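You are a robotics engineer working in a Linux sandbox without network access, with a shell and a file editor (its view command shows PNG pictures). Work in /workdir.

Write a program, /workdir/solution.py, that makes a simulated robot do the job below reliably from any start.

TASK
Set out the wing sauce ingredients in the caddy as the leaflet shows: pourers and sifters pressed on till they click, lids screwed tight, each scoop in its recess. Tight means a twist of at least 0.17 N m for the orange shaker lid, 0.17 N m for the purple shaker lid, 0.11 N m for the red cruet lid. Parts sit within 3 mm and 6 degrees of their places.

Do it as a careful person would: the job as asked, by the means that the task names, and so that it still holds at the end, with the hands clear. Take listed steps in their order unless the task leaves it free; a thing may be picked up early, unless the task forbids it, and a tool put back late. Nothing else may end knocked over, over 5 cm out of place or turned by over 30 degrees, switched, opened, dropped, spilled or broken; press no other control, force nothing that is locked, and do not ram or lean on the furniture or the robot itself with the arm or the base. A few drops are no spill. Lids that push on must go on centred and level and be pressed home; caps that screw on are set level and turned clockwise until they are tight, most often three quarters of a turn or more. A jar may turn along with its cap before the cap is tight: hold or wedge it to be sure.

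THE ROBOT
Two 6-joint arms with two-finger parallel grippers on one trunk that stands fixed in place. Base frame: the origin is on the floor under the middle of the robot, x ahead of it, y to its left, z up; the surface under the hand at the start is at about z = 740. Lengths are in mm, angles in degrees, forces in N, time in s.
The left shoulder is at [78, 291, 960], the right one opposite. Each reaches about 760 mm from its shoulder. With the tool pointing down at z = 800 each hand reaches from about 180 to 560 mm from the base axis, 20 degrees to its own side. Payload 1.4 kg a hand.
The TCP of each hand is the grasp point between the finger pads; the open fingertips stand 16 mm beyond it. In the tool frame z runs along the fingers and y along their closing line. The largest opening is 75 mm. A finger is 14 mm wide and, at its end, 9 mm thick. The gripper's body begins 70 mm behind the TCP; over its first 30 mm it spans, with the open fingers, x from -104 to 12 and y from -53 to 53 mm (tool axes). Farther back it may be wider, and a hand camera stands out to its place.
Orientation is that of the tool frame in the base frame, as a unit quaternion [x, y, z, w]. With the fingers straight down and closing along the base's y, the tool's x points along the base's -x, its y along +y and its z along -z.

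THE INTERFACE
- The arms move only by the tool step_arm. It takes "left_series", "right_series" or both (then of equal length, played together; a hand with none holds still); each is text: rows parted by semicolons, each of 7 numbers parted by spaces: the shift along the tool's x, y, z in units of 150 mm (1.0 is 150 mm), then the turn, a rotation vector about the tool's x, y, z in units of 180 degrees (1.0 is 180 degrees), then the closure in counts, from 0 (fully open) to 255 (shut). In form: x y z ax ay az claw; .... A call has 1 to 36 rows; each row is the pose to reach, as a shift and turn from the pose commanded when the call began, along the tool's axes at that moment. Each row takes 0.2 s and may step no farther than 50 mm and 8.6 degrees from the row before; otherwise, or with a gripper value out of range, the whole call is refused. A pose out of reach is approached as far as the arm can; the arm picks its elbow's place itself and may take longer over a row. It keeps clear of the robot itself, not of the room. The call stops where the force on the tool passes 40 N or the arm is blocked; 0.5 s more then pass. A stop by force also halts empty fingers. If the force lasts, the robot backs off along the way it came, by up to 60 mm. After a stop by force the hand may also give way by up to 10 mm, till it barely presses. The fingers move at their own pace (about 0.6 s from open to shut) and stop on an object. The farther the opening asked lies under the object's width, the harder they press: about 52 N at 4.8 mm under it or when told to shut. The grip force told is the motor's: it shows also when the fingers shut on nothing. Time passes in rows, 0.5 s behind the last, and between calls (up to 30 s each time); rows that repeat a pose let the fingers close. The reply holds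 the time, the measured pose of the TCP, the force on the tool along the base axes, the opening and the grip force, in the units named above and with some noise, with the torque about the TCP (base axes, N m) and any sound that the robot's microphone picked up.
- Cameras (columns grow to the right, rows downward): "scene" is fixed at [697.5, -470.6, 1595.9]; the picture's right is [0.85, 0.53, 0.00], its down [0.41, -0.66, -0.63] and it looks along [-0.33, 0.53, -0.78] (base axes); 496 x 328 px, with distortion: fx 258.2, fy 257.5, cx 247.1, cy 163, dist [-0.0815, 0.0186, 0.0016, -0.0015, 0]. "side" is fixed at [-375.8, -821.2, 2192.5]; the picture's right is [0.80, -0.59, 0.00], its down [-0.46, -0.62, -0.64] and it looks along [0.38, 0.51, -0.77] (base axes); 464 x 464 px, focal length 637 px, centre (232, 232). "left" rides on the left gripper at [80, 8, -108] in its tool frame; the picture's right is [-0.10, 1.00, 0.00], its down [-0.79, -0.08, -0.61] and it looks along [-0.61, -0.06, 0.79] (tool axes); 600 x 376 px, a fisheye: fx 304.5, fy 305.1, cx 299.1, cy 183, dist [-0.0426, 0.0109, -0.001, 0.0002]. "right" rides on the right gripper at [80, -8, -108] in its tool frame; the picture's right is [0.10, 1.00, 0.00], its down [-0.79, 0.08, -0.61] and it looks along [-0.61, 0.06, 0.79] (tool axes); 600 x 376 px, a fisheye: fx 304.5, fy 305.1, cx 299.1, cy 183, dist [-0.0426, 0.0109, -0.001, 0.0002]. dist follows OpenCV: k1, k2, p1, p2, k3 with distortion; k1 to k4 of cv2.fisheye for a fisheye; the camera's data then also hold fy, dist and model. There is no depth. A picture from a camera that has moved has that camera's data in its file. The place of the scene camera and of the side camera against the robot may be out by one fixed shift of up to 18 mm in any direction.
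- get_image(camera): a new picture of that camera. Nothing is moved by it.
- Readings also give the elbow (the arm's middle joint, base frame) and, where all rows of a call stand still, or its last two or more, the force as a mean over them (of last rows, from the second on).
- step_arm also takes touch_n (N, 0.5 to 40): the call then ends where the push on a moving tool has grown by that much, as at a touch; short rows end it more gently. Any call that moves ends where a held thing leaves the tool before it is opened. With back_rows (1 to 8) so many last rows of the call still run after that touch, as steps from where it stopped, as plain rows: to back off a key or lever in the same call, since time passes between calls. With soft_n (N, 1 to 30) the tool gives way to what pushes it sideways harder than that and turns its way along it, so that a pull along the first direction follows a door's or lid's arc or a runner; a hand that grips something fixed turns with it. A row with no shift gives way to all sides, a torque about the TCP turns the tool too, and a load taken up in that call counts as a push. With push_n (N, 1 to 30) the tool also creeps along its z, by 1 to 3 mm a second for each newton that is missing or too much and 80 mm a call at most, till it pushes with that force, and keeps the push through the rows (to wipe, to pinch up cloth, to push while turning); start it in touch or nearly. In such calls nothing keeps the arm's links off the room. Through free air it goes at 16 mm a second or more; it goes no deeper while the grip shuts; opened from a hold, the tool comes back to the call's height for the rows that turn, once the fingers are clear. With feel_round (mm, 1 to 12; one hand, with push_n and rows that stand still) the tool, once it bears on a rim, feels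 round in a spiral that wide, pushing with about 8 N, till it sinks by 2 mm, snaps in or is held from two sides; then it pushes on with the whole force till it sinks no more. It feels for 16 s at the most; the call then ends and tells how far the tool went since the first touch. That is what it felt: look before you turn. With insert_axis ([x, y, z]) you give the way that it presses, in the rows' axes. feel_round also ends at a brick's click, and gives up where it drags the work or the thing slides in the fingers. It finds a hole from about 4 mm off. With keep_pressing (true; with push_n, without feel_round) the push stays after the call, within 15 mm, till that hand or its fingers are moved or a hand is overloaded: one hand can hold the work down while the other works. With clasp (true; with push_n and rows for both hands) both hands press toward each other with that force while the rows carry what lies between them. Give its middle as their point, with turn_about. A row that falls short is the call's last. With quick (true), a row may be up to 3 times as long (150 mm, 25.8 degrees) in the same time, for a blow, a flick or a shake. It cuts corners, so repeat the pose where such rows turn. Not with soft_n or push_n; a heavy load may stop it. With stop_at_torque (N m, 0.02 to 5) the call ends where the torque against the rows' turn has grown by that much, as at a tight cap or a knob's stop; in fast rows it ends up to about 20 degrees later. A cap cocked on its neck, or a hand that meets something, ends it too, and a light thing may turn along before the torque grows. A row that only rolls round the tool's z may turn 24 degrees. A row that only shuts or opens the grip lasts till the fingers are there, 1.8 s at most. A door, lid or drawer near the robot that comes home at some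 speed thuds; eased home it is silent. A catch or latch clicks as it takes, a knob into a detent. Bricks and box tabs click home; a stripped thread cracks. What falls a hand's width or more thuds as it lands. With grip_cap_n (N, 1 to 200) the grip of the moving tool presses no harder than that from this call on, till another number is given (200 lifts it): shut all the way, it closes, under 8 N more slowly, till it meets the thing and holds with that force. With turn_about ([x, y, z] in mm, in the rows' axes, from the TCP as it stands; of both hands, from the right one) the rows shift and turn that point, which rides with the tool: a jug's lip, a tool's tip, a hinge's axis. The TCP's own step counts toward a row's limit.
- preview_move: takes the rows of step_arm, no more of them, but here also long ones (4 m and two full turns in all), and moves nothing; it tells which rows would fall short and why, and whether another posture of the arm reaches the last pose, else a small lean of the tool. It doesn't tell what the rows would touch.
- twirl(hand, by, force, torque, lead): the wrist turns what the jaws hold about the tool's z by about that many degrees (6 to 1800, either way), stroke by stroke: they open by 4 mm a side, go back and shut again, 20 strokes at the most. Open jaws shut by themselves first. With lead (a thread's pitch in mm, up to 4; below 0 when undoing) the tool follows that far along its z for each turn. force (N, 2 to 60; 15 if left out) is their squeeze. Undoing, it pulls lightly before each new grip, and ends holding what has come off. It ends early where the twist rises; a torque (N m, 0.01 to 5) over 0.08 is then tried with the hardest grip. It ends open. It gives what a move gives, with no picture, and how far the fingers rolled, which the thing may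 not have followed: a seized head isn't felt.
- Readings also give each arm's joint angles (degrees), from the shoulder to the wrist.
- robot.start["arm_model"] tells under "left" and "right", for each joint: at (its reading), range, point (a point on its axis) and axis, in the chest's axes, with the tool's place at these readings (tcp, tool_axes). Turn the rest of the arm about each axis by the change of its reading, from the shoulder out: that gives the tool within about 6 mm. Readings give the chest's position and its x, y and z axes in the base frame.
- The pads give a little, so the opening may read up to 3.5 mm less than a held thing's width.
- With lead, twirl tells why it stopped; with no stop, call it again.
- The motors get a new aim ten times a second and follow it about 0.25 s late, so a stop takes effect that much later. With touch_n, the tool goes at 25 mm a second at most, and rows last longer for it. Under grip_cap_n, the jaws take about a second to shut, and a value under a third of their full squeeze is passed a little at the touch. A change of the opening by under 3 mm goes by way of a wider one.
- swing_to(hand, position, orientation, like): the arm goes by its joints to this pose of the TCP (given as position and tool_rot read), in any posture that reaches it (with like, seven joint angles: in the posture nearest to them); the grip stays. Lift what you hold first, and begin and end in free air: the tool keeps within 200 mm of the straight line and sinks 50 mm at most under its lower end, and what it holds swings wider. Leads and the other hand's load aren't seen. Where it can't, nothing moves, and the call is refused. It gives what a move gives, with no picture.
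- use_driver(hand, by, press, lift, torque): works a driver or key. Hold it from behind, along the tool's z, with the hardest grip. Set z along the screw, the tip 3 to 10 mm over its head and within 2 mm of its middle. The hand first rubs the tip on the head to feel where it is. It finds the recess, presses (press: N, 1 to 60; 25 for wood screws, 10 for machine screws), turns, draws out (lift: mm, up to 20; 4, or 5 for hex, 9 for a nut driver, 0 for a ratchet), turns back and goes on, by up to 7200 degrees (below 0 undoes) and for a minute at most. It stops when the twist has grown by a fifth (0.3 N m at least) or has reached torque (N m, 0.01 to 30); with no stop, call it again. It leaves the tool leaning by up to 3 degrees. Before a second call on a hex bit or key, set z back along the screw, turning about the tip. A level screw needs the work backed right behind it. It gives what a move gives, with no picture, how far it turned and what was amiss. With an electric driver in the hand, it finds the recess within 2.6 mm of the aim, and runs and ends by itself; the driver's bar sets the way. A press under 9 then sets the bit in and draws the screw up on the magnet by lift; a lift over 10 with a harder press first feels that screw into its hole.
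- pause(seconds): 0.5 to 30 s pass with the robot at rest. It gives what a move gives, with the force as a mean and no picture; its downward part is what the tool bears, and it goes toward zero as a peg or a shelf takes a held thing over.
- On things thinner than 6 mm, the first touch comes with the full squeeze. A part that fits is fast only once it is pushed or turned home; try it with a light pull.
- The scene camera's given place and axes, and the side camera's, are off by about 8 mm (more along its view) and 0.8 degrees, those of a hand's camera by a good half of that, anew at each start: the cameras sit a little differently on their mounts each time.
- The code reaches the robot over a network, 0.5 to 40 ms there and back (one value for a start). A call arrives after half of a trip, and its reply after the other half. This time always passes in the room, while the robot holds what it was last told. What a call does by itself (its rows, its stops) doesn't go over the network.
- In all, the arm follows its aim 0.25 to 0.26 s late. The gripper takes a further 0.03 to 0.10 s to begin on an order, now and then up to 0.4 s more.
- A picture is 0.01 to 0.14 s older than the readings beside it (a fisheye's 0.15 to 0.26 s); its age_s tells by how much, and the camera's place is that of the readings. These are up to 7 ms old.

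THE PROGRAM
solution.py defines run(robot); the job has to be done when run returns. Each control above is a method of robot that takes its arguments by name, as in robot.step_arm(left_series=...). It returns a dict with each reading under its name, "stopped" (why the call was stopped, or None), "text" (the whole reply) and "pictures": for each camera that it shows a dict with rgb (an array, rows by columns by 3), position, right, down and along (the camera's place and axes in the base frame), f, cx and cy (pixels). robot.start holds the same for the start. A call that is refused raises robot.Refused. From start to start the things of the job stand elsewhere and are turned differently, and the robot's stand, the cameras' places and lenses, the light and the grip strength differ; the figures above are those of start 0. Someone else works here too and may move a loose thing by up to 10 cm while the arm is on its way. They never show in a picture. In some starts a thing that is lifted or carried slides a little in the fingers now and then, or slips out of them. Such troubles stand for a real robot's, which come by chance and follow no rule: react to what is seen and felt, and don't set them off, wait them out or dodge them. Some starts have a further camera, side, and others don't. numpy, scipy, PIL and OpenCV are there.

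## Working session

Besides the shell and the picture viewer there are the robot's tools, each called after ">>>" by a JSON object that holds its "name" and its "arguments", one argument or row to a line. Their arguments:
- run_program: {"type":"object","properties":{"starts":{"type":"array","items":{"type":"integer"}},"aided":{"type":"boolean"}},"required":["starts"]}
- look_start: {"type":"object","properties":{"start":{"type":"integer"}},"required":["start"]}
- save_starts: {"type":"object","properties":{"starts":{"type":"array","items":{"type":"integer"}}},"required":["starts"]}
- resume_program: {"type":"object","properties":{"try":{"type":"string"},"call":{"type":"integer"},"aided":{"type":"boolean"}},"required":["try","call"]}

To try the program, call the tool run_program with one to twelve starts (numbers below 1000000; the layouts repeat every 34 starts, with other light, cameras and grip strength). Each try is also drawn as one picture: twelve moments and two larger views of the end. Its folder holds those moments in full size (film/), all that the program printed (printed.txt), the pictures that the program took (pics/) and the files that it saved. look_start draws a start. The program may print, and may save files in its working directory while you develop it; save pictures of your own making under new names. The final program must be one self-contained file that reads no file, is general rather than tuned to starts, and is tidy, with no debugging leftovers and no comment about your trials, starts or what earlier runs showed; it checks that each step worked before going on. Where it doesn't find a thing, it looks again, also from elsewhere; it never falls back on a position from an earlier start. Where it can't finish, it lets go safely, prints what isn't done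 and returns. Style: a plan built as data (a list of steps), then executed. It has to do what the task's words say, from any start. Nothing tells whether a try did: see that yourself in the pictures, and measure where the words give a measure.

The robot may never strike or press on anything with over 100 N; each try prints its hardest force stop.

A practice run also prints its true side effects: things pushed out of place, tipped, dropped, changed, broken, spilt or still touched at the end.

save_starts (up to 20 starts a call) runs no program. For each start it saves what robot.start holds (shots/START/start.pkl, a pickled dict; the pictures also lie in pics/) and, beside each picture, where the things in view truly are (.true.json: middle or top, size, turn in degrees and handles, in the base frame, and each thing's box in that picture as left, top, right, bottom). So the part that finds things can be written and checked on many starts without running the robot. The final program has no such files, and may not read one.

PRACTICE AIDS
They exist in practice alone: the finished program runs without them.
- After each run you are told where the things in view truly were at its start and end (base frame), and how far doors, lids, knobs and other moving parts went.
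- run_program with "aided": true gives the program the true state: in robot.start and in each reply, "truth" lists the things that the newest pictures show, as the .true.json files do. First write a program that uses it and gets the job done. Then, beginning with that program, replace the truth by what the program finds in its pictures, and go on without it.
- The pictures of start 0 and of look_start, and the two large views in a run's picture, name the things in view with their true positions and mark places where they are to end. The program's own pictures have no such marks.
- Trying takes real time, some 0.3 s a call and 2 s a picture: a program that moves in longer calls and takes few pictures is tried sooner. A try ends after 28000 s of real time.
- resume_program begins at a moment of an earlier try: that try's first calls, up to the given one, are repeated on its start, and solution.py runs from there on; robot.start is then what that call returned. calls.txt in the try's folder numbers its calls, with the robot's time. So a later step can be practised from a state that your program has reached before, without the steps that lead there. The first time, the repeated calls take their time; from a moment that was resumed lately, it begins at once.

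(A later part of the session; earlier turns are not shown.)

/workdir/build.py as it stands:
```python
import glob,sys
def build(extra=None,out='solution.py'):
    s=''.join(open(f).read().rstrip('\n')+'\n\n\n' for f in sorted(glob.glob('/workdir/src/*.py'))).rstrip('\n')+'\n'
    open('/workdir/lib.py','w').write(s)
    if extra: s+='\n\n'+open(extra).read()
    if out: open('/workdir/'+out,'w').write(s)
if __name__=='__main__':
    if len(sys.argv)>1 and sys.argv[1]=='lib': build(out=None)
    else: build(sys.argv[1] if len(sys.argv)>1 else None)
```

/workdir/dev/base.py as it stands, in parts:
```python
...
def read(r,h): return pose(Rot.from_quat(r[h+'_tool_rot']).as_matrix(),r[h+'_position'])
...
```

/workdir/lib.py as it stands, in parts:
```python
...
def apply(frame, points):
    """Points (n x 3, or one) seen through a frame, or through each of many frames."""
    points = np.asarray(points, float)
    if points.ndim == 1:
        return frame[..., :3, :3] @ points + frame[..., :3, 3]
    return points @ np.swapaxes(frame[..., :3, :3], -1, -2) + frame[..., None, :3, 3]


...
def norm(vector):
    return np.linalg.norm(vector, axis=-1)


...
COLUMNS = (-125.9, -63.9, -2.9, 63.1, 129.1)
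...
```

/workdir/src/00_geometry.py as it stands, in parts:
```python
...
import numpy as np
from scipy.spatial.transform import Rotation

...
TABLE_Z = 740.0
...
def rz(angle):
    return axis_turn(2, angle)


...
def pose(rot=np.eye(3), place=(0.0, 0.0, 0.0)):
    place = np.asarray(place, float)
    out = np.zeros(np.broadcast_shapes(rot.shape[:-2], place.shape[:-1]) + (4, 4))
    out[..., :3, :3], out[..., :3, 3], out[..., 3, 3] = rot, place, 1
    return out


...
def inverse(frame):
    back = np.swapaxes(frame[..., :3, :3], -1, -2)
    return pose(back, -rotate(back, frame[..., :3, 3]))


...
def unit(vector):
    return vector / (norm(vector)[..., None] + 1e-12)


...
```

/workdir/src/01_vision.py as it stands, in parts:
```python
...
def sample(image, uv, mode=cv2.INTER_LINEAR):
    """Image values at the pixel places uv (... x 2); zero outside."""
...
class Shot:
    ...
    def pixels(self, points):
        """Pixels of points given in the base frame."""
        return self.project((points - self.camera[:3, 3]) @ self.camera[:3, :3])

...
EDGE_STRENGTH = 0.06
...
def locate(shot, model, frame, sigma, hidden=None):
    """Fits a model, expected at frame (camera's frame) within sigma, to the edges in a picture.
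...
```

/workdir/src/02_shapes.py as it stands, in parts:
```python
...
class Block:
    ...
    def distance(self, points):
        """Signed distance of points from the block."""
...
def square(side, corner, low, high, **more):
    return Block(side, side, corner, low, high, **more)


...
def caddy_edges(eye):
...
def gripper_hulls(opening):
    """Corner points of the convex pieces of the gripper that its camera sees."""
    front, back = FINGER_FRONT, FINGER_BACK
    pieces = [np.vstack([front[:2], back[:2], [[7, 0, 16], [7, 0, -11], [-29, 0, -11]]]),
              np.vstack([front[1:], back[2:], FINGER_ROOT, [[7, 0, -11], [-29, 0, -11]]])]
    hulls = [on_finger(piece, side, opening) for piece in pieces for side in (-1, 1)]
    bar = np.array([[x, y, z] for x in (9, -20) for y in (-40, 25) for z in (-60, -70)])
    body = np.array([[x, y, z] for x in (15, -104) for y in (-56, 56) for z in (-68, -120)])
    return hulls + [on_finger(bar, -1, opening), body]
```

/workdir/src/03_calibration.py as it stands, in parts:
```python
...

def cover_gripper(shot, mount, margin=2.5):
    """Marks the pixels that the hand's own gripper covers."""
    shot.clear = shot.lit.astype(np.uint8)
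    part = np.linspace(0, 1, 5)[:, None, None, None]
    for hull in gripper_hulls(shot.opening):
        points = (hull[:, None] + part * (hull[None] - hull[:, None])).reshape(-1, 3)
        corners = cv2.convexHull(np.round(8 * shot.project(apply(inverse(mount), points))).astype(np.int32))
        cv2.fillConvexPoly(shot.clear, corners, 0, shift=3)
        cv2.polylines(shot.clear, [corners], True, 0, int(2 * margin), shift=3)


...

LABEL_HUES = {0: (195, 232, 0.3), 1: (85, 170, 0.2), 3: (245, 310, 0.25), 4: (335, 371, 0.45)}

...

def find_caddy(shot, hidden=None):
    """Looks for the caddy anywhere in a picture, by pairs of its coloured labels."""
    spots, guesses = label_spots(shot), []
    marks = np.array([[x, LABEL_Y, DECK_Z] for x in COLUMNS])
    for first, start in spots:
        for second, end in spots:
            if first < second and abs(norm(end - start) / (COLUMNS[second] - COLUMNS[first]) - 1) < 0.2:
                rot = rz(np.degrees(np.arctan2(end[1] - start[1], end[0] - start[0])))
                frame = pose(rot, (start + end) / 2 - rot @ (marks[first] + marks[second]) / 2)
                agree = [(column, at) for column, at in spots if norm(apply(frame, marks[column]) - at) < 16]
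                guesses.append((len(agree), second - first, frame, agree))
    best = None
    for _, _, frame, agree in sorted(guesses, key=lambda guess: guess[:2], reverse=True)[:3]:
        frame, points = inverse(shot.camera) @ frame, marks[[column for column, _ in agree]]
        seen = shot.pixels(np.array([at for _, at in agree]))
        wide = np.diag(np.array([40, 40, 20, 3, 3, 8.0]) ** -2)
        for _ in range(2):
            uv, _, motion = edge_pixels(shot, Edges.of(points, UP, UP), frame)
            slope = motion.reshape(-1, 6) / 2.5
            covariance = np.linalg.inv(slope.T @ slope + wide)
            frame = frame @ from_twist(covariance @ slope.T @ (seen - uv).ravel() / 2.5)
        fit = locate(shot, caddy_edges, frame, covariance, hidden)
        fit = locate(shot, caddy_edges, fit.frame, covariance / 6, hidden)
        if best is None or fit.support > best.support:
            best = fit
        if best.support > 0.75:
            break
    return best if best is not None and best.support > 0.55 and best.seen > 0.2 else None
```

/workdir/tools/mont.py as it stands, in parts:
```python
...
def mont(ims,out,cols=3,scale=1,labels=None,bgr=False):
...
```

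View /workdir/start0/pics/000_scene.png

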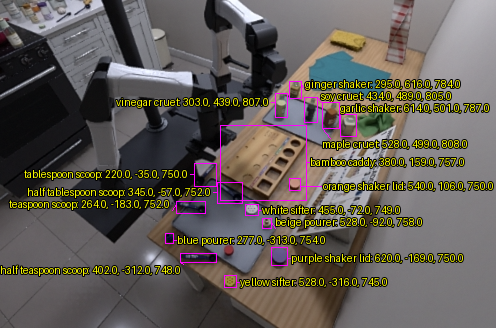

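```bash
cd /workdir && ls view start0/pics runs/007_start0 | head -60; cat tools/*.py; cat dev/caddyfit.py; cat solution.py
```

```text
runs/007_start0:
calls.txt
film
film.png
log.pkl
pics
printed.txt
solution.py

start0/pics:
000_left.json
000_left.png
000_right.json
000_right.png
000_scene.json
000_scene.png
000_side.json
000_side.png

view:
a.png
b.png
c.png
m0.png
m1.png
m2.png
plot.png
import json,glob,pickle,cv2,numpy as np
def truth(s):
    T={}
    for f in glob.glob(f'/workdir/shots/{s}/pics/*.true.json'):
        for t in json.load(open(f))['things']: T[t['name']]=t
    return T
if __name__=='__main__':
    names=set()
    for s in range(34):
        T=truth(s); names|=set(T)
        st=pickle.load(open(f'shots/{s}/start.pkl','rb'))
        c=T['bamboo caddy']
        print(s,c['centre'],c['yaw'],c['foot_top_z'],list(st['pictures']),st['left_position'],st['right_position'],st['chest position'],st['pictures']['scene']['position'],st['pictures']['scene']['rgb'].shape,st['pictures']['left']['rgb'].shape,st['pictures']['left']['f'])
    print(names)
    for n in sorted(names):
        A=np.array([truth(s)[n]['centre']+truth(s)[n]['size']+[truth(s)[n]['tilt']] for s in range(34) if n in truth(s)])
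        print(n,len(A),A.min(0),A.max(0))
import cv2,numpy as np
def mont(ims,out,cols=3,scale=1,labels=None,bgr=False):
    L=[]
    for i,im in enumerate(ims):
        im=np.ascontiguousarray(im if bgr else im[...,::-1])
        if scale!=1: im=cv2.resize(im,None,fx=scale,fy=scale,interpolation=cv2.INTER_CUBIC if scale>1 else cv2.INTER_AREA)
        cv2.putText(im,str(labels[i] if labels is not None else i),(3,16),0,0.55,(0,255,255),1,cv2.LINE_AA); L.append(im)
    H=max(x.shape[0] for x in L); W=max(x.shape[1] for x in L)
    L=[np.pad(x,((0,H-x.shape[0]),(0,W-x.shape[1]),(0,0))) for x in L]
    while len(L)%cols: L.append(L[0]*0)
    cv2.imwrite(out,np.vstack([np.hstack(L[i:i+cols]) for i in range(0,len(L),cols)]))
import sys; sys.path.insert(0,'tools')
from layouts import *
col={'maple':(0,80,200),'orange':(0,140,255),'ginger':(60,180,200),'garlic':(200,100,200),'blue':(255,0,0),'white':(120,120,120),'beige':(130,170,190),'soy':(0,0,0),'purple':(150,0,120),'vinegar':(0,180,0),'yellow':(0,220,220),'bamboo':(50,130,180)}
def draw(s,k=0.3):
    im=np.full((int(850*k),int(1400*k),3),255,np.uint8)
    P=lambda x,y:(int((800-y)*k),int((850-x)*k))
    for n,t in truth(s).items():
        c=col.get(n.split()[0],(90,30,0)); x,y,_=t['centre']; a=np.radians(t['yaw']); w,h,_=t['size']
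        R=np.array([[np.cos(a),-np.sin(a)],[np.sin(a),np.cos(a)]])
        if 'scoop' in n or n.split()[0] in('bamboo','maple','garlic','ginger'):
            pts=[P(*(np.array([x,y])+R@np.array([i*w/2,j*h/2]))) for i,j in((1,1),(1,-1),(-1,-1),(-1,1))]
            cv2.polylines(im,[np.array(pts)],True,c,1)
            if 'scoop' in n or 'caddy' in n:
                cv2.circle(im,P(*(np.array([x,y])+R@np.array([0,h/2-15]))),3,c,-1)
        else: cv2.circle(im,P(x,y),int(w/2*k),c,-1)
    for sy in(300,-300):
        cv2.circle(im,P(60,sy),4,(0,0,255),-1); cv2.circle(im,P(60,sy),int(560*k),(200,200,255),1)
    cv2.putText(im,str(s),(5,20),0,0.7,(0,0,0),2); cv2.rectangle(im,(0,0),(im.shape[1]-1,im.shape[0]-1),(0,0,0),1)
    return im
ims=[draw(s) for s in range(34)]; ims.append(ims[0]*0)
cv2.imwrite('view/plot.png',np.vstack([np.hstack(ims[i*5:i*5+5]) for i in range(7)]))
import sys,cv2,numpy as np
# up.py in out scale [x0 y0 x1 y1]
im=cv2.imread(sys.argv[1]); s=float(sys.argv[3])
if len(sys.argv)>4:
    x0,y0,x1,y1=map(int,sys.argv[4:8]); im=im[y0:y1,x0:x1]
cv2.imwrite(sys.argv[2],cv2.resize(im,None,fx=s,fy=s,interpolation=cv2.INTER_CUBIC))
import sys; sys.path[:0]=['/workdir/dev','/workdir/tools']
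from base import *; from mont import mont
from scipy.optimize import least_squares
from scipy.sparse import lil_matrix
L=pickle.load(open('runs/005_start14/log.pkl','rb')); P=L['pics']
C,X=pickle.load(open('dev/sfm.pkl','rb')); F=pickle.load(open('dev/F.pkl','rb'))
C=np.array([inv(F)@c for c in C]); C[:,:3,3]=(C[:,:3,3]-[4.75,-113.8,0])*0.983+[0,-110,14]
gm={}
for h in SIDE:
    st=np.array([p['rgb'].max(2) for p in P if p['cam']==h]); gm[h]=cv2.dilate((np.percentile(st,75,axis=0)<62).astype(np.uint8),np.ones((9,9)))
par=dict(h1=14,ly=30.8,lw=57,lh=13.6,by=-2,fy=-96,fd=12.4,wy=70,cr=7,sy=40,front=-110,back=110)
for i,v in enumerate([-125.3,-63.4,-2.5,63.4,129]): par['x%d'%i]=v; par['lx%d'%i]=v
for i,v in enumerate([44,49,45,54,48]): par['w%d'%i]=v
for i,v in enumerate([33,24.6,28.8,40.3]): par['b%d'%(i+1)]=v
names=list(par)
def circle(x,y,z,d,n):
    a=np.arange(n)*2*np.pi/n; N=np.c_[np.cos(a),np.sin(a),0*a]; return N*d/2+[x,y,z],N
def rect(x,y,z,w,h,r,nw,nh):
    Ps=[];Ns=[]
    for k,(a,b,n) in enumerate(((w,h,nh),(h,w,nw))*2):
        R=rz(90*k); t=np.linspace(-1,1,n)*(b/2-max(r,2)); Ps.append(np.c_[np.full(n,a/2),t,0*t]@R.T); Ns.append(np.tile(R[:,0],(n,1)))
        if r: n_=R@[.7071,.7071,0]; Ps.append([R@[a/2-r,b/2-r,0]+r*n_]); Ns.append([n_])
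    return np.vstack(Ps)+[x,y,z],np.vstack(Ns)
def model(v):
    p=dict(zip(names,v)); out=[]
    for i in range(5):
        x=p['x%d'%i]; w=p['w%d'%i]
        out.append((*rect(p['lx%d'%i],p['ly'],p['h1'],p['lw'],p['lh'],0,12,3),[1,0,0] if i!=4 and i!=2 else [0,1,0]))
        out.append((*(circle(x,p['wy'],34,w,28) if i<2 else rect(x,p['wy'],34,w,w,p['cr'],6,6)),[.5,.5,0]))
        if i: out+= [(*circle(x,p['by'],p['h1'],p['b%d'%i],20),[.5,.5,0]),(*circle(x,p['fy'],p['h1'],p['fd'],12),[.5,.5,0])]
    t=np.linspace(-155,155,30); o=0*t
    out.append((np.c_[t,o+p['front'],o+p['h1']],np.c_[o,o+1,o],[.6,.3,-.9]))
    out.append((np.c_[t,o+p['back'],o+34],np.c_[o,o-1,o],[.6,.3,-.9]))
    out.append((np.c_[t,o+p['sy'],o+34],np.c_[o,o+1,o],[.5,.5,0]))
    t=np.linspace(-104,104,20); o=0*t
    for s in(1,-1): out.append((np.c_[o+162*s,t,np.where(t>40,34,p['h1'])],np.c_[o-s,o,o],[.6,.3,-.9]))
    return np.vstack([o[0] for o in out]),np.vstack([o[1] for o in out]),np.vstack([np.tile(o[2],(len(o[0]),1)) for o in out]),np.concatenate([[k]*len(o[0]) for k,o in enumerate(out)])
def measure(p,c,X,N,D,rng):
    A=inv(c); uv=project(p,apply(A,X)); t=project(p,apply(A,X+0.1*np.cross(N,[0,0,1])))-uv; n=np.c_[t[:,1],-t[:,0]]; n/=np.linalg.norm(n,axis=1)[:,None]
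    n*=np.sign(((project(p,apply(A,X+0.1*N))-uv)*n).sum(1))[:,None]
    s=np.arange(-rng-1,rng+1.01,0.25); G=(uv[:,None]+s[None,:,None]*n[:,None]).astype(np.float32)
    im=cv2.GaussianBlur(p['rgb'].astype(np.float32),(0,0),0.6); pr=(cv2.remap(im,G[...,0],G[...,1],cv2.INTER_CUBIC)*D[:,None]).sum(2)
    g=pr[:,6:]-pr[:,:-6]; k=np.clip(g.argmax(1),1,g.shape[1]-2); i=np.arange(len(k)); a,b,c_=g[i,k-1],g[i,k],g[i,k+1]
    off=s[3:-3][k]+0.25*np.clip(0.5*(a-c_)/(a-2*b+c_-1e-6),-1,1)
    bad=cv2.remap(gm[p['cam']],G[...,0],G[...,1],cv2.INTER_NEAREST,borderValue=1).any(1)
    good=~bad&(b>7)&(b>=a)&(b>=c_)&(np.linalg.norm(uv-[299,183],axis=1)<310)
    return np.flatnonzero(good),(uv+off[:,None]*n)[good],n[good]
v=np.array(list(par.values()),float); n=len(P); m=len(v)
for rng in(3,3,3,2,2,2,1.5,1.5):
    X,N,D,g=model(v); M=[measure(p,c,X,N,D,rng) for p,c in zip(P,C)]
    ci=np.concatenate([[i]*len(a[0]) for i,a in enumerate(M)]); pi,uv,nn=[np.concatenate([a[k] for a in M]) for k in range(3)]
    def cams(x): return np.array([C[i]@pose(turn(x[m+6*i+3:m+6*i+6]),x[m+6*i:m+6*i+3]) for i in range(n)])
    def res(x):
        c=cams(x)[ci]; Y=np.einsum('nji,nj->ni',c[:,:3,:3],model(x[:m])[0][pi]-c[:,:3,3]); 
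        return np.r_[((project(P[0],Y)-uv)*nn).sum(1),10*(x[names.index('front')]+x[names.index('back')])]
    x=np.r_[v,np.zeros(6*n)]
    for it in range(3):
        f=res(x); J=np.zeros((len(f),len(x)))
        for k in range(m): d=x.copy(); d[k]+=1e-3; J[:,k]=(res(d)-f)/1e-3
        for k in range(6):
            d=x.copy(); d[m+k::6]+=1e-3; J[np.arange(len(ci)),m+6*ci+k]=((res(d)-f)/1e-3)[:-1]
        w=1/(1+(f/0.4)**2); w[-1]=1; x=x-np.linalg.solve(J.T@(J*w[:,None])+1e-3*np.eye(len(x)),J.T@(w*f))
    class r: pass
    r.x=x; r.fun=res(x)
    v=r.x[:m]; C=cams(r.x)
    if rng<2: print(len(ci),np.median(abs(r.fun)),{k:round(float(x),2) for k,x in zip(names,v)})
print(np.array([[k,(g[pi]==k).sum()/(g==k).sum(),np.median(r.fun[:-1][g[pi]==k]),np.median(abs(r.fun[:-1][g[pi]==k]))] for k in range(g.max()+1)]).T)
pickle.dump(C,open('dev/C14.pkl','wb'))
import sys; sys.path.insert(0,'/workdir/dev')
from base import *
def run(robot):
    b=Bot(robot); rng=np.random.default_rng(1)
    T={t['name']:t for t in b.truth}; c=np.array(T['bamboo caddy']['centre']); c[2]=750
    T['red lid']=dict(centre=[452,-262,752])
    park={h:tool([60+250*np.cos(1.0),SIDE[h]*(300+250*np.sin(1.0)),1000],SIDE[h]*57) for h in SIDE}
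    def calib(h,N):
        n=0
        while n<N:
            at=c+[rng.uniform(-50,50),rng.uniform(-80,80),0]
            P=aim(h,at,rng.uniform(280,400),radial(h,at)+rng.uniform(-40,40),rng.uniform(-20,25),rng.uniform(-1,1)*(70 if n%2 else 20),rng.uniform(12,25))
            if not ok(ik(h,P),5) or P[2,3]<900 or P[0,3]>480: continue
            b.joint(h,P,hold=3); b.look(h,'caddy'); n+=1
    b.joint('right',park['right']); calib('left',6)
    for n in ['soy cruet','vinegar cruet','ginger shaker','garlic shaker','maple cruet']:
        at=np.array(T[n]['centre']); at[2]+=15
        for tl,d,dh in((0,215,0),(25,215,0),(40,240,20),(35,240,-25)):
            for k in range(0,40,4):
                P=aim('left',at,d,radial('left',at)+dh,tl+k,0,15); P[2,3]=max(P[2,3],905 if tl+k<35 else 930)
                if ok(ik('left',P),6): b.joint('left',P,hold=3); b.look('left',n); break
    b.joint('left',park['left']); calib('right',6)
    for n in ['beige pourer','blue pourer','white sifter','yellow sifter','purple shaker lid','red lid','tablespoon scoop','half tablespoon scoop','teaspoon scoop','half teaspoon scoop']:
        at=np.array(T[n]['centre'])
        for tl,d,dh,off in((-10,165,0,15),(0,175,50,33),(25,175,0,33),(20,185,-40,33)):
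            for k in range(0,30,3):
                P=aim('right',at,d,radial('right',at)+dh,tl+k,0,off); P[2,3]=max(P[2,3],800)
                U=P.copy(); U[2,3]+=30
                if ok(ik('right',P),6) and ok(ik('right',U),4): b.joint('right',U); b.line('right',P,hold=3); b.look('right',n); b.line('right',U); break
    b.joint('right',tool([330,-150,930],0))
    for roll,g in((0,0),(90,0),(0,255),(45,128),(135,0)):
        b.joint('right',tool([370,-130,900],roll),grip=g,hold=4)
        b.look('right','fingers')
        P=aim('left',[370,-130,960],330,-55,60,0,22); b.joint('left',P,hold=3); b.look('left','gripper'); 
    b.save()
```

```bash
cd /workdir && python3 -c "
import sys,pickle; sys.path[:0]=['tools','dev']
from mont import mont
L=pickle.load(open('runs/007_start0/log.pkl','rb')); P=L['pics']
print([(i,p['tag']) for i,p in enumerate(P)])
mont([P[i]['rgb'] for i in (0,6,8,11,15,19,23,32,34)],'view/a.png',3,labels=[0,6,8,11,15,19,23,32,34])
"
```

```text
[(0, 'caddy'), (1, 'caddy'), (2, 'caddy'), (3, 'caddy'), (4, 'caddy'), (5, 'caddy'), (6, 'soy cruet'), (7, 'soy cruet'), (8, 'soy cruet'), (9, 'soy cruet'), (10, 'vinegar cruet'), (11, 'vinegar cruet'), (12, 'vinegar cruet'), (13, 'vinegar cruet'), (14, 'ginger shaker'), (15, 'ginger shaker'), (16, 'ginger shaker'), (17, 'ginger shaker'), (18, 'garlic shaker'), (19, 'garlic shaker'), (20, 'garlic shaker'), (21, 'garlic shaker'), (22, 'maple cruet'), (23, 'maple cruet'), (24, 'maple cruet'), (25, 'maple cruet'), (26, 'caddy'), (27, 'caddy'), (28, 'caddy'), (29, 'caddy'), (30, 'caddy'), (31, 'caddy'), (32, 'beige pourer'), (33, 'beige pourer'), (34, 'beige pourer'), (35, 'beige pourer'), (36, 'blue pourer'), (37, 'blue pourer'), (38, 'blue pourer'), (39, 'blue pourer'), (40, 'white sifter'), (41, 'white sifter'),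 (42, 'white sifter'), (43, 'white sifter'), (44, 'yellow sifter'), (45, 'yellow sifter'), (46, 'yellow sifter'), (47, 'yellow sifter'), (48, 'purple shaker lid'), (49, 'purple shaker lid'), (50, 'purple shaker lid'), (51, 'red lid'), (52, 'red lid'), (53, 'red lid'), (54, 'red lid'), (55, 'tablespoon scoop'), (56, 'tablespoon scoop'), (57, 'tablespoon scoop'), (58, 'tablespoon scoop'), (59, 'half tablespoon scoop'), (60, 'half tablespoon scoop'), (61, 'half tablespoon scoop'), (62, 'half tablespoon scoop'), (63, 'teaspoon scoop'), (64, 'teaspoon scoop'), (65, 'teaspoon scoop'), (66, 'teaspoon scoop'), (67, 'half teaspoon scoop'), (68, 'half teaspoon scoop'), (69, 'half teaspoon scoop'), (70, 'half teaspoon scoop'), (71, 'fingers'), (72, 'gripper'), (73, 'fingers'), (74, 'gripper'), (75, 'fingers'), (76, 'gripper'), (77, 'fingers'), (78, 'gripper'), (79, 'fingers'), (80, 'gripper')]
```

View /workdir/view/a.png

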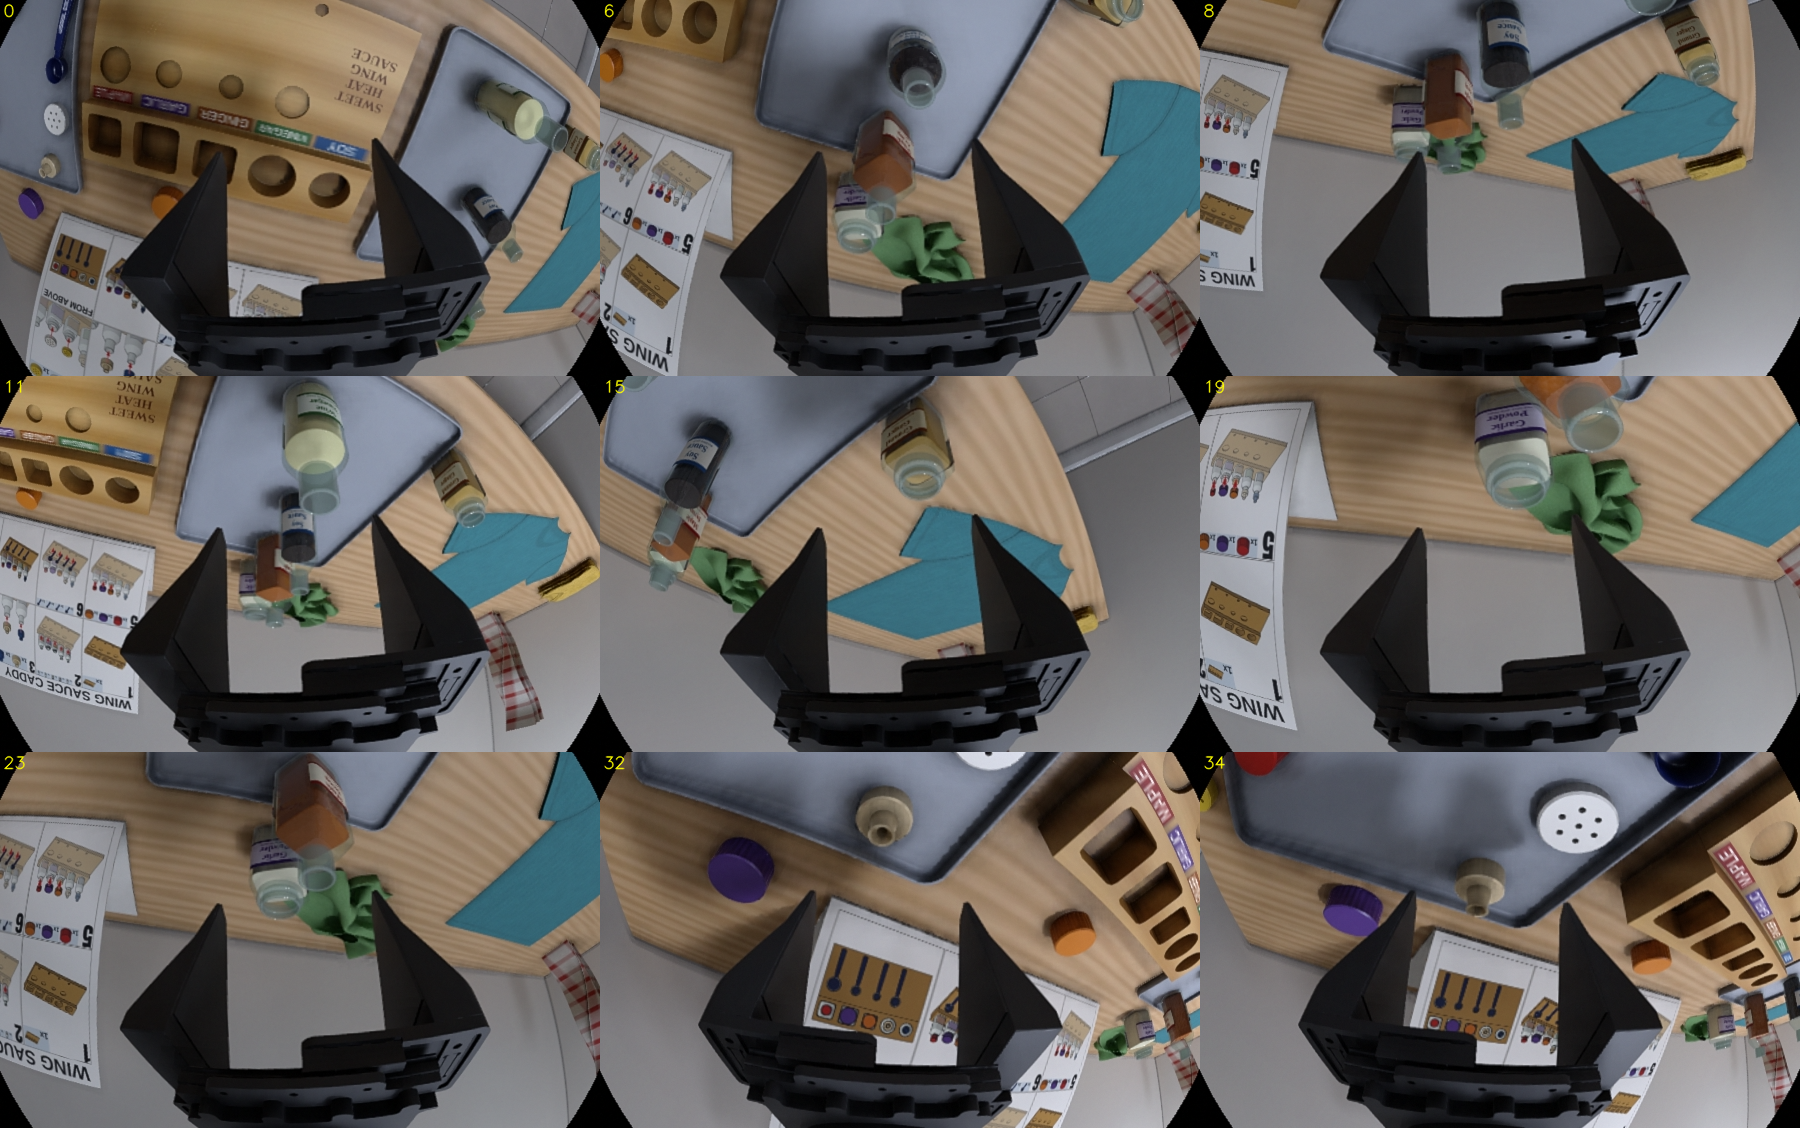

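```bash
cd /workdir && python3 - <<'E'
import re
s=open('src/03_calibration.py').read()
s=s.replace("""                agree = [(column, at) for column, at in spots if norm(apply(frame, marks[column]) - at) < 16]
""","""                scale = norm(end - start) / (COLUMNS[second] - COLUMNS[first])
                agree = [(column, at) for column, at in spots
                         if norm(start + scale * rot @ (marks[column] - marks[first]) - at) < 14]
""")
open('src/03_calibration.py','w').write(s)
E
python3 build.py lib && python3 dev/t1.py
```

```text
0  | 5 0.84 0.87 [17.  2. -2.  0. -2. -1.] 0.3s | 4 0.80 0.85 [-13.  -8.   4.  -1.   3.   0.] 0.3s
1  | 4 none 0.1s | 4 0.79 0.79 [ 10.  -5. -12.  -2.  -2.   2.] 0.3s
2  | 5 none 0.3s | 5 none 0.1s
3  | 4 none 0.2s | 5 none 0.2s
4  | 3 0.86 0.70 [17.  2.  2.  2. -1. -2.] 0.3s | 5 none 0.2s
5  | 5 none 0.2s | 5 none 0.2s
6  | 5 none 0.4s | 5 0.88 1.00 [-4. 10.  9. -0.  2. -1.] 0.6s
7  | 5 none 0.1s | 5 0.83 0.88 [ 1.  5. -9. -4.  1. -4.] 0.3s
8  | 5 none 0.1s | 2 none 0.2s
9  | 5 none 0.1s | 3 none 0.1s
10  | 5 0.88 0.91 [14. -2.  7.  1. -2. -2.] 0.3s | 4 none 0.1s
11  | 5 0.81 0.95 [ 8. -5. 10.  1. -1. -1.] 0.3s | 4 none 0.1s
12  | 5 none 0.1s | 5 none 0.2s
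13  | 5 none 0.2s | 5 0.76 0.98 [  4. -16.  -8.  -3.   0.   1.] 0.3s
14  | 5 none 0.1s | 5 none 0.1s
15  | 4 none 0.1s | 5 0.72 0.96 [-9. -5.  8.  2.  1.  3.] 0.3s
16  | 4 none 0.1s | 5 none 0.1s
17  | 5 none 0.1s | 5 0.81 0.98 [-5. -6. -2. -1.  1.  1.] 0.5s
18  | 4 0.91 0.89 [ -3. -18.  -1.  -3.   0.  -0.] 0.3s | 5 none 0.1s
19  | 4 0.74 0.75 [ 3. -4. -8. -2. -1. -0.] 0.4s | 5 none 0.3s
20  | 5 none 0.2s | 5 none 0.4s
21  | 5 0.81 0.95 [ 1. -3. -4.  1.  1. -3.] 0.4s | 5 none 0.1s
22  | 5 none 0.1s | 4 none 0.1s
23  | 5 0.84 0.96 [ 3. 34. 12.  0. -2.  5.] 0.3s | 5 0.83 0.98 [-4.  0. -2. -1.  1. -1.] 0.3s
24  | 5 none 0.1s | 5 none 0.3s
25  | 5 0.78 0.92 [-5. 25. -1.  3. -0.  2.] 0.5s | 5 none 0.1s
26  | 4 none 0.1s | 4 none 0.1s
27  | 5 none 0.3s | 5 none 0.1s
28  | 5 0.79 0.97 [ -0. -15.  10.  -1.  -0.  -1.] 0.4s | 5 0.85 0.97 [  6. -18. -10.  -0.  -1.   3.] 0.3s
29  | 3 none 0.1s | 4 none 0.1s
30  | 5 0.90 0.90 [-12.  -1.   0.  -1.   1.   2.] 0.3s | 5 0.84 0.97 [-19. -10.  23.   1.   4.   3.] 0.3s
31  | 3 none 0.3s | 4 none 0.1s
32  | 1 none 0.3s | 5 none 0.1s
33  | 3 none 0.1s | 4 none 0.1s
```

View /workdir/view/a.png

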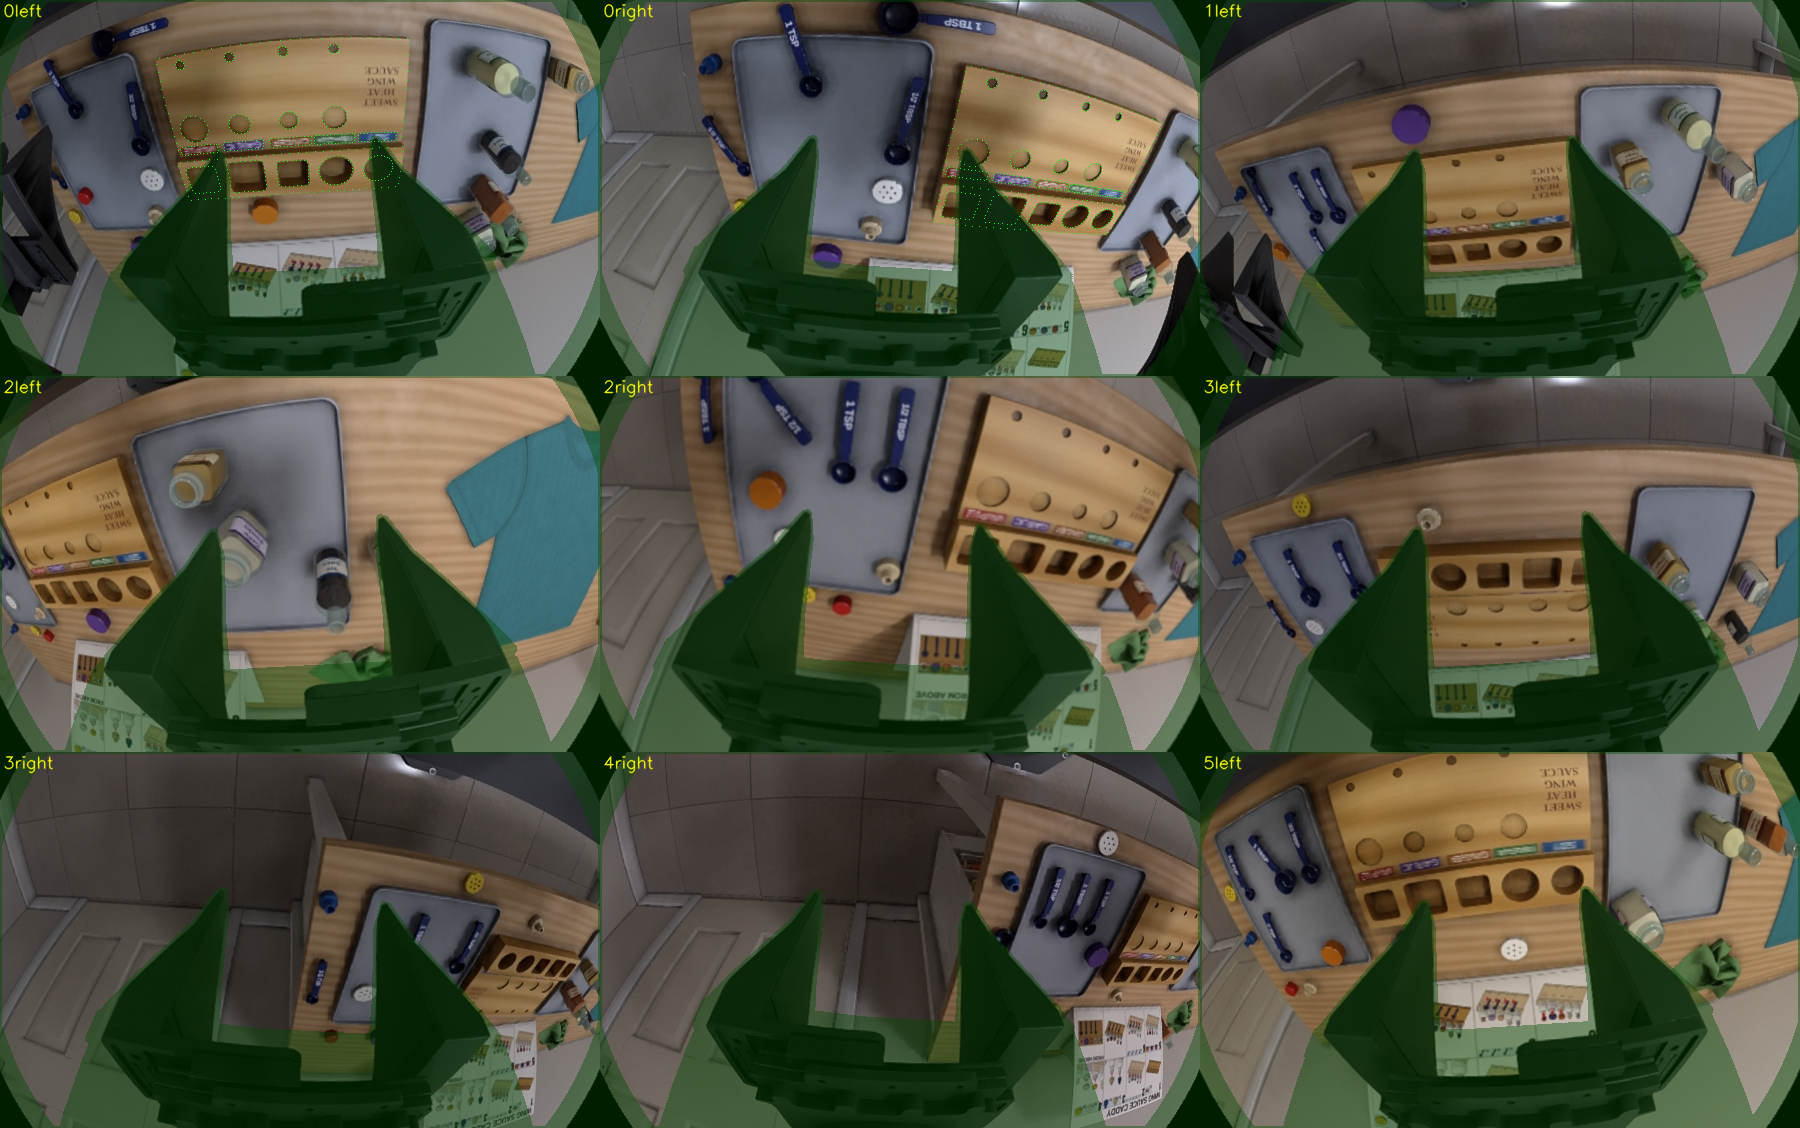

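```bash
cd /workdir && python3 - <<'E'
s=open('src/03_calibration.py').read()
s=s[:s.index('LABEL_HUES')]+'''def find_caddy(shot, hidden=None):
    """Looks for the caddy anywhere in a picture, even before the arm is calibrated."""
    grid, best = Grid(60, 830, -270, 500, 3.0), None
    edges = caddy_edges(np.array([0, 0, 1000.0]))
    for _, frame in sweep(shot, edges, grid, TABLE_Z, np.arange(0, 360, 4), 1.5, 6):
        frame = inverse(shot.camera) @ frame
        ray = unit(inverse(frame)[:3, 3])
        covariance = np.diag(np.square([4, 4, 4, 3, 3, 2.0]))
        covariance[:3, :3] += 15 ** 2 * np.outer(ray, ray)
        for part in (1, 0.5, 0.2):
            fit = locate(shot, caddy_edges, frame, part * covariance, hidden)
            frame = fit.frame
        if fit.seen > 0.35 and (best is None or fit.support > best.support):
            best = fit
        if best is not None and best.support > 0.72:
            break
    return best if best is not None and best.support > 0.6 else None
'''
s=s.replace("cover_gripper","cover_gripper")
open('src/03_calibration.py','w').write(s)
s=open('src/01_vision.py').read()
s+='''

class Grid:
    """A level raster over the table; its rows go with x, its columns with y."""

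    def __init__(self, x_low, x_high, y_low, y_high, pitch):
        self.origin, self.pitch = np.array([x_low, y_low], float), pitch
        self.shape = (int((x_high - x_low) / pitch), int((y_high - y_low) / pitch))
        self.xy = self.origin + pitch * np.stack(np.indices(self.shape), -1)

    def at(self, height):
        return np.concatenate([self.xy, np.full(self.shape + (1,), height)], -1)

    def view(self, shot, height):
        """The picture as it lies on the plane at this height, and where it shows that plane."""
        uv = shot.pixels(self.at(height))
        return sample(shot.rgb, uv), sample(shot.clear, uv, cv2.INTER_NEAREST)

    def peaks(self, score, apart, count):
        """Cells of the highest scores, each the best within some distance."""
        size = 2 * int(apart / self.pitch) + 1
        cells = np.argwhere(score >= cv2.dilate(score, np.ones((size, size), np.uint8)))
        return [tuple(cell) for cell in cells[np.argsort(-score[tuple(cells.T)])[:count]]]


def edge_field(colours, clear):
    """Edges as complex numbers: twice their direction, and a size that saturates."""
    soft = cv2.GaussianBlur(colours, (0, 0), 0.7)
    level = cv2.GaussianBlur(colours.mean(2), (0, 0), 2) + 25
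    slope = cv2.Sobel(soft, cv2.CV_32F, 0, 1) + 1j * cv2.Sobel(soft, cv2.CV_32F, 1, 0)
    field = (slope ** 2).sum(2) / (8 * level) ** 2
    return field / (np.abs(field) + EDGE_STRENGTH ** 2) * cv2.erode(clear, np.ones((5, 5), np.uint8))


def sweep(shot, edges, grid, height, yaws, blur, count):
    """The likeliest (score, frame) for a model of level edges that stands on a plane."""
    levels = np.unique(edges.places[:, 2])
    fields = [edge_field(*grid.view(shot, height + level)) for level in levels]
    spectra = [fft2(gaussian_filter(field, blur)) for field in fields]
    scores = []
    for yaw in yaws:
        cells = np.round(edges.places @ rz(yaw).T / grid.pitch).astype(int)[:, :2] % grid.shape
        inward = edges.inward @ rz(yaw).T
        phase, total = edges.weight * (inward[:, 0] + 1j * inward[:, 1]) ** 2, 0
        for level, spectrum in zip(levels, spectra):
            pattern, chosen = np.zeros(grid.shape, np.complex64), edges.places[:, 2] == level
            np.add.at(pattern, tuple(cells[chosen].T), phase[chosen])
            total = total + spectrum * fft2(pattern).conj()
        scores.append(ifft2(total).real / edges.weight.sum())
    score, turned = np.max(scores, 0), np.argmax(scores, 0)
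    return [(score[cell], pose(rz(yaws[turned[cell]]), np.r_[grid.xy[cell], height]))
            for cell in grid.peaks(score, 12, count)]
'''
open('src/01_vision.py','w').write(s)
s=open('src/00_geometry.py').read()
s=s.replace("from scipy.spatial","from scipy.fft import fft2, ifft2\nfrom scipy.ndimage import gaussian_filter\nfrom scipy.spatial")
open('src/00_geometry.py','w').write(s)
s=open('src/02_shapes.py').read()
s=s.replace("""    body = np.array([[x, y, z] for x in (15, -104) for y in (-56, 56) for z in (-68, -120)])""","""    body = np.array([[x, y, z] for x in (12, -60) for y in (-54, 54) for z in (-70, -95)])""")
open('src/02_shapes.py','w').write(s)
E
python3 build.py lib && python3 dev/t1.py
```

```text
0  | 5 0.84 0.87 [17.  2. -2.  0. -2. -1.] 1.1s | 4 0.80 0.85 [-13.  -8.   4.  -1.   3.   0.] 0.8s
1  | 4 0.79 0.71 [13.  3.  5.  1. -2.  1.] 0.8s | 4 0.79 0.79 [ 10.  -5. -12.  -2.  -2.   2.] 1.2s
2  | 5 0.80 0.99 [-13.  17.   0.   3.   1.   1.] 1.2s | 5 0.76 0.94 [10.  2.  3. -2. -0. -4.] 1.2s
3  | 4 0.75 0.75 [-6. -3. 15. -2.  1.  1.] 0.9s | 5 0.78 0.96 [-10.  -2. -21.   1.   2.  -1.] 1.1s
4  | 3 0.86 0.70 [17.  2.  2.  2. -1. -2.] 1.0s | 5 0.70 0.98 [ 12.   9. -23.   0.  -1.  -0.] 2.8s
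5  | 5 0.89 0.95 [ 9.  3.  2.  0. -2.  3.] 0.9s | 5 0.72 0.99 [ 26.  12. -40.  -1.  -4.  -2.] 2.7s
6  | 5 0.71 0.95 [-7. -6.  5.  3.  1. -2.] 2.1s | 5 0.88 1.00 [-4. 10.  9. -0.  2. -1.] 1.1s
7  | 5 0.70 0.94 [-17.  -3. -20.   1.   3.  -2.] 2.2s | 5 0.83 0.88 [ 1.  5. -9. -4.  1. -4.] 1.2s
8  | 5 0.70 0.84 [-14.  -9.  27.  -0.   5.   1.] 2.5s | 2 none 2.7s
9  | 5 0.87 0.97 [-13.   8.  -4.   2.   1.  -1.] 1.0s | 3 none 2.2s
10  | 5 0.88 0.91 [14. -2.  7.  1. -2. -2.] 0.8s | 4 0.78 0.93 [ 5. 49. 13. -0.  1. -6.] 0.9s
11  | 5 0.81 0.95 [ 8. -5. 10.  1. -1. -1.] 0.9s | 4 0.62 0.71 [-2.  3.  3. -2.  1. -0.] 2.4s
12  | 5 0.82 0.92 [-6. -2. -2.  0.  0. -0.] 0.9s | 5 0.70 0.80 [ 32. -11.   6.  -0.  -4.  -3.] 2.2s
13  | 5 0.81 0.87 [-3. -9. -9. -0.  1. -0.] 0.8s | 5 0.76 0.98 [  4. -16.  -8.  -3.   0.   1.] 0.7s
14  | 5 0.74 0.91 [-4.  6. -0.  1.  0.  1.] 0.9s | 5 0.80 0.94 [ 4. -2. -2. -4.  0. -3.] 0.8s
15  | 4 0.83 0.75 [18. -8.  1. -0. -2. -0.] 1.1s | 5 0.72 0.96 [-9. -5.  8.  2.  1.  3.] 2.1s
16  | 4 0.88 0.88 [-4. 23.  3.  3.  1. -0.] 0.9s | 5 0.82 0.95 [ -3.  11. -10.   0.  -5.  -3.] 0.8s
17  | 5 0.81 0.98 [  5. -20.  -4.   1.   1.  -3.] 0.7s | 5 0.81 0.98 [-5. -6. -2. -1.  1.  1.] 0.8s
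18  | 4 0.91 0.89 [ -3. -18.  -1.  -3.   0.  -0.] 1.1s | 5 0.77 0.91 [17. 16.  4. -2. -0. -5.] 0.8s
19  | 4 0.74 0.75 [ 3. -4. -8. -2. -1. -0.] 0.8s | 5 0.71 0.97 [-9. -1.  6. -3.  2. -1.] 2.3s
20  | 5 0.74 0.87 [11.  1.  2. -2. -2.  0.] 0.9s | 5 0.80 1.00 [  6. -17. -11.  -1.  -1.   2.] 0.8s
21  | 5 0.81 0.95 [ 1. -3. -4.  1.  1. -3.] 0.9s | 5 0.71 0.98 [ 12. -14. -24.  -1.  -3.   1.] 2.2s
22  | 5 0.69 0.83 [-3.  4. -5.  3.  2. -1.] 2.4s | 4 0.76 0.84 [-8.  3.  7.  1.  2.  1.] 1.0s
23  | 5 0.84 0.96 [ 3. 34. 12.  0. -2.  5.] 1.0s | 5 0.83 0.98 [-4.  0. -2. -1.  1. -1.] 0.8s
24  | 5 0.86 0.84 [  2. -15.  13.  -2.   2.   2.] 1.0s | 5 0.84 1.00 [ -9.   6. -13.   0.   1.   3.] 1.2s
25  | 5 0.78 0.92 [-5. 25. -1.  3. -0.  2.] 1.1s | 5 0.75 0.99 [-6. -3.  3. -1.  1.  1.] 0.8s
26  | 4 0.74 0.84 [ 8. -1. -3. -1. -0. -1.] 0.7s | 4 0.76 0.82 [ -1.   8. -11.  -2.   1.  -1.] 0.9s
27  | 5 0.83 0.76 [ 7.  3. -7. -1.  0. -2.] 0.8s | 5 0.71 0.99 [  4. -10. -16.  -2.  -1.   0.] 2.2s
28  | 5 0.79 0.97 [ -0. -15.  10.  -1.  -0.  -1.] 1.5s | 5 0.85 0.97 [  6. -18. -10.  -0.  -1.   3.] 1.0s
29  | 3 0.76 0.75 [ 15. -11.   4.  -3.  -2.  -1.] 0.7s | 4 0.80 0.76 [-6. -0.  8.  0.  1. -0.] 0.8s
30  | 5 0.90 0.90 [-12.  -1.   0.  -1.   1.   2.] 0.9s | 5 0.84 0.97 [-19. -10.  23.   1.   4.   3.] 0.7s
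31  | 3 0.84 0.75 [ 9. -5. -1. -1. -0. -3.] 0.8s | 4 0.66 0.87 [ 5. 23.  8.  2.  0. -1.] 2.1s
32  | 1 none 2.4s | 5 0.67 0.94 [10. -7.  5.  3. -2.  1.] 1.9s
33  | 3 0.80 0.71 [-1. 17. -1.  2. -2.  2.] 0.7s | 4 0.70 0.89 [-18.  -3.  -7.   0.   2.  -1.] 2.0s
```

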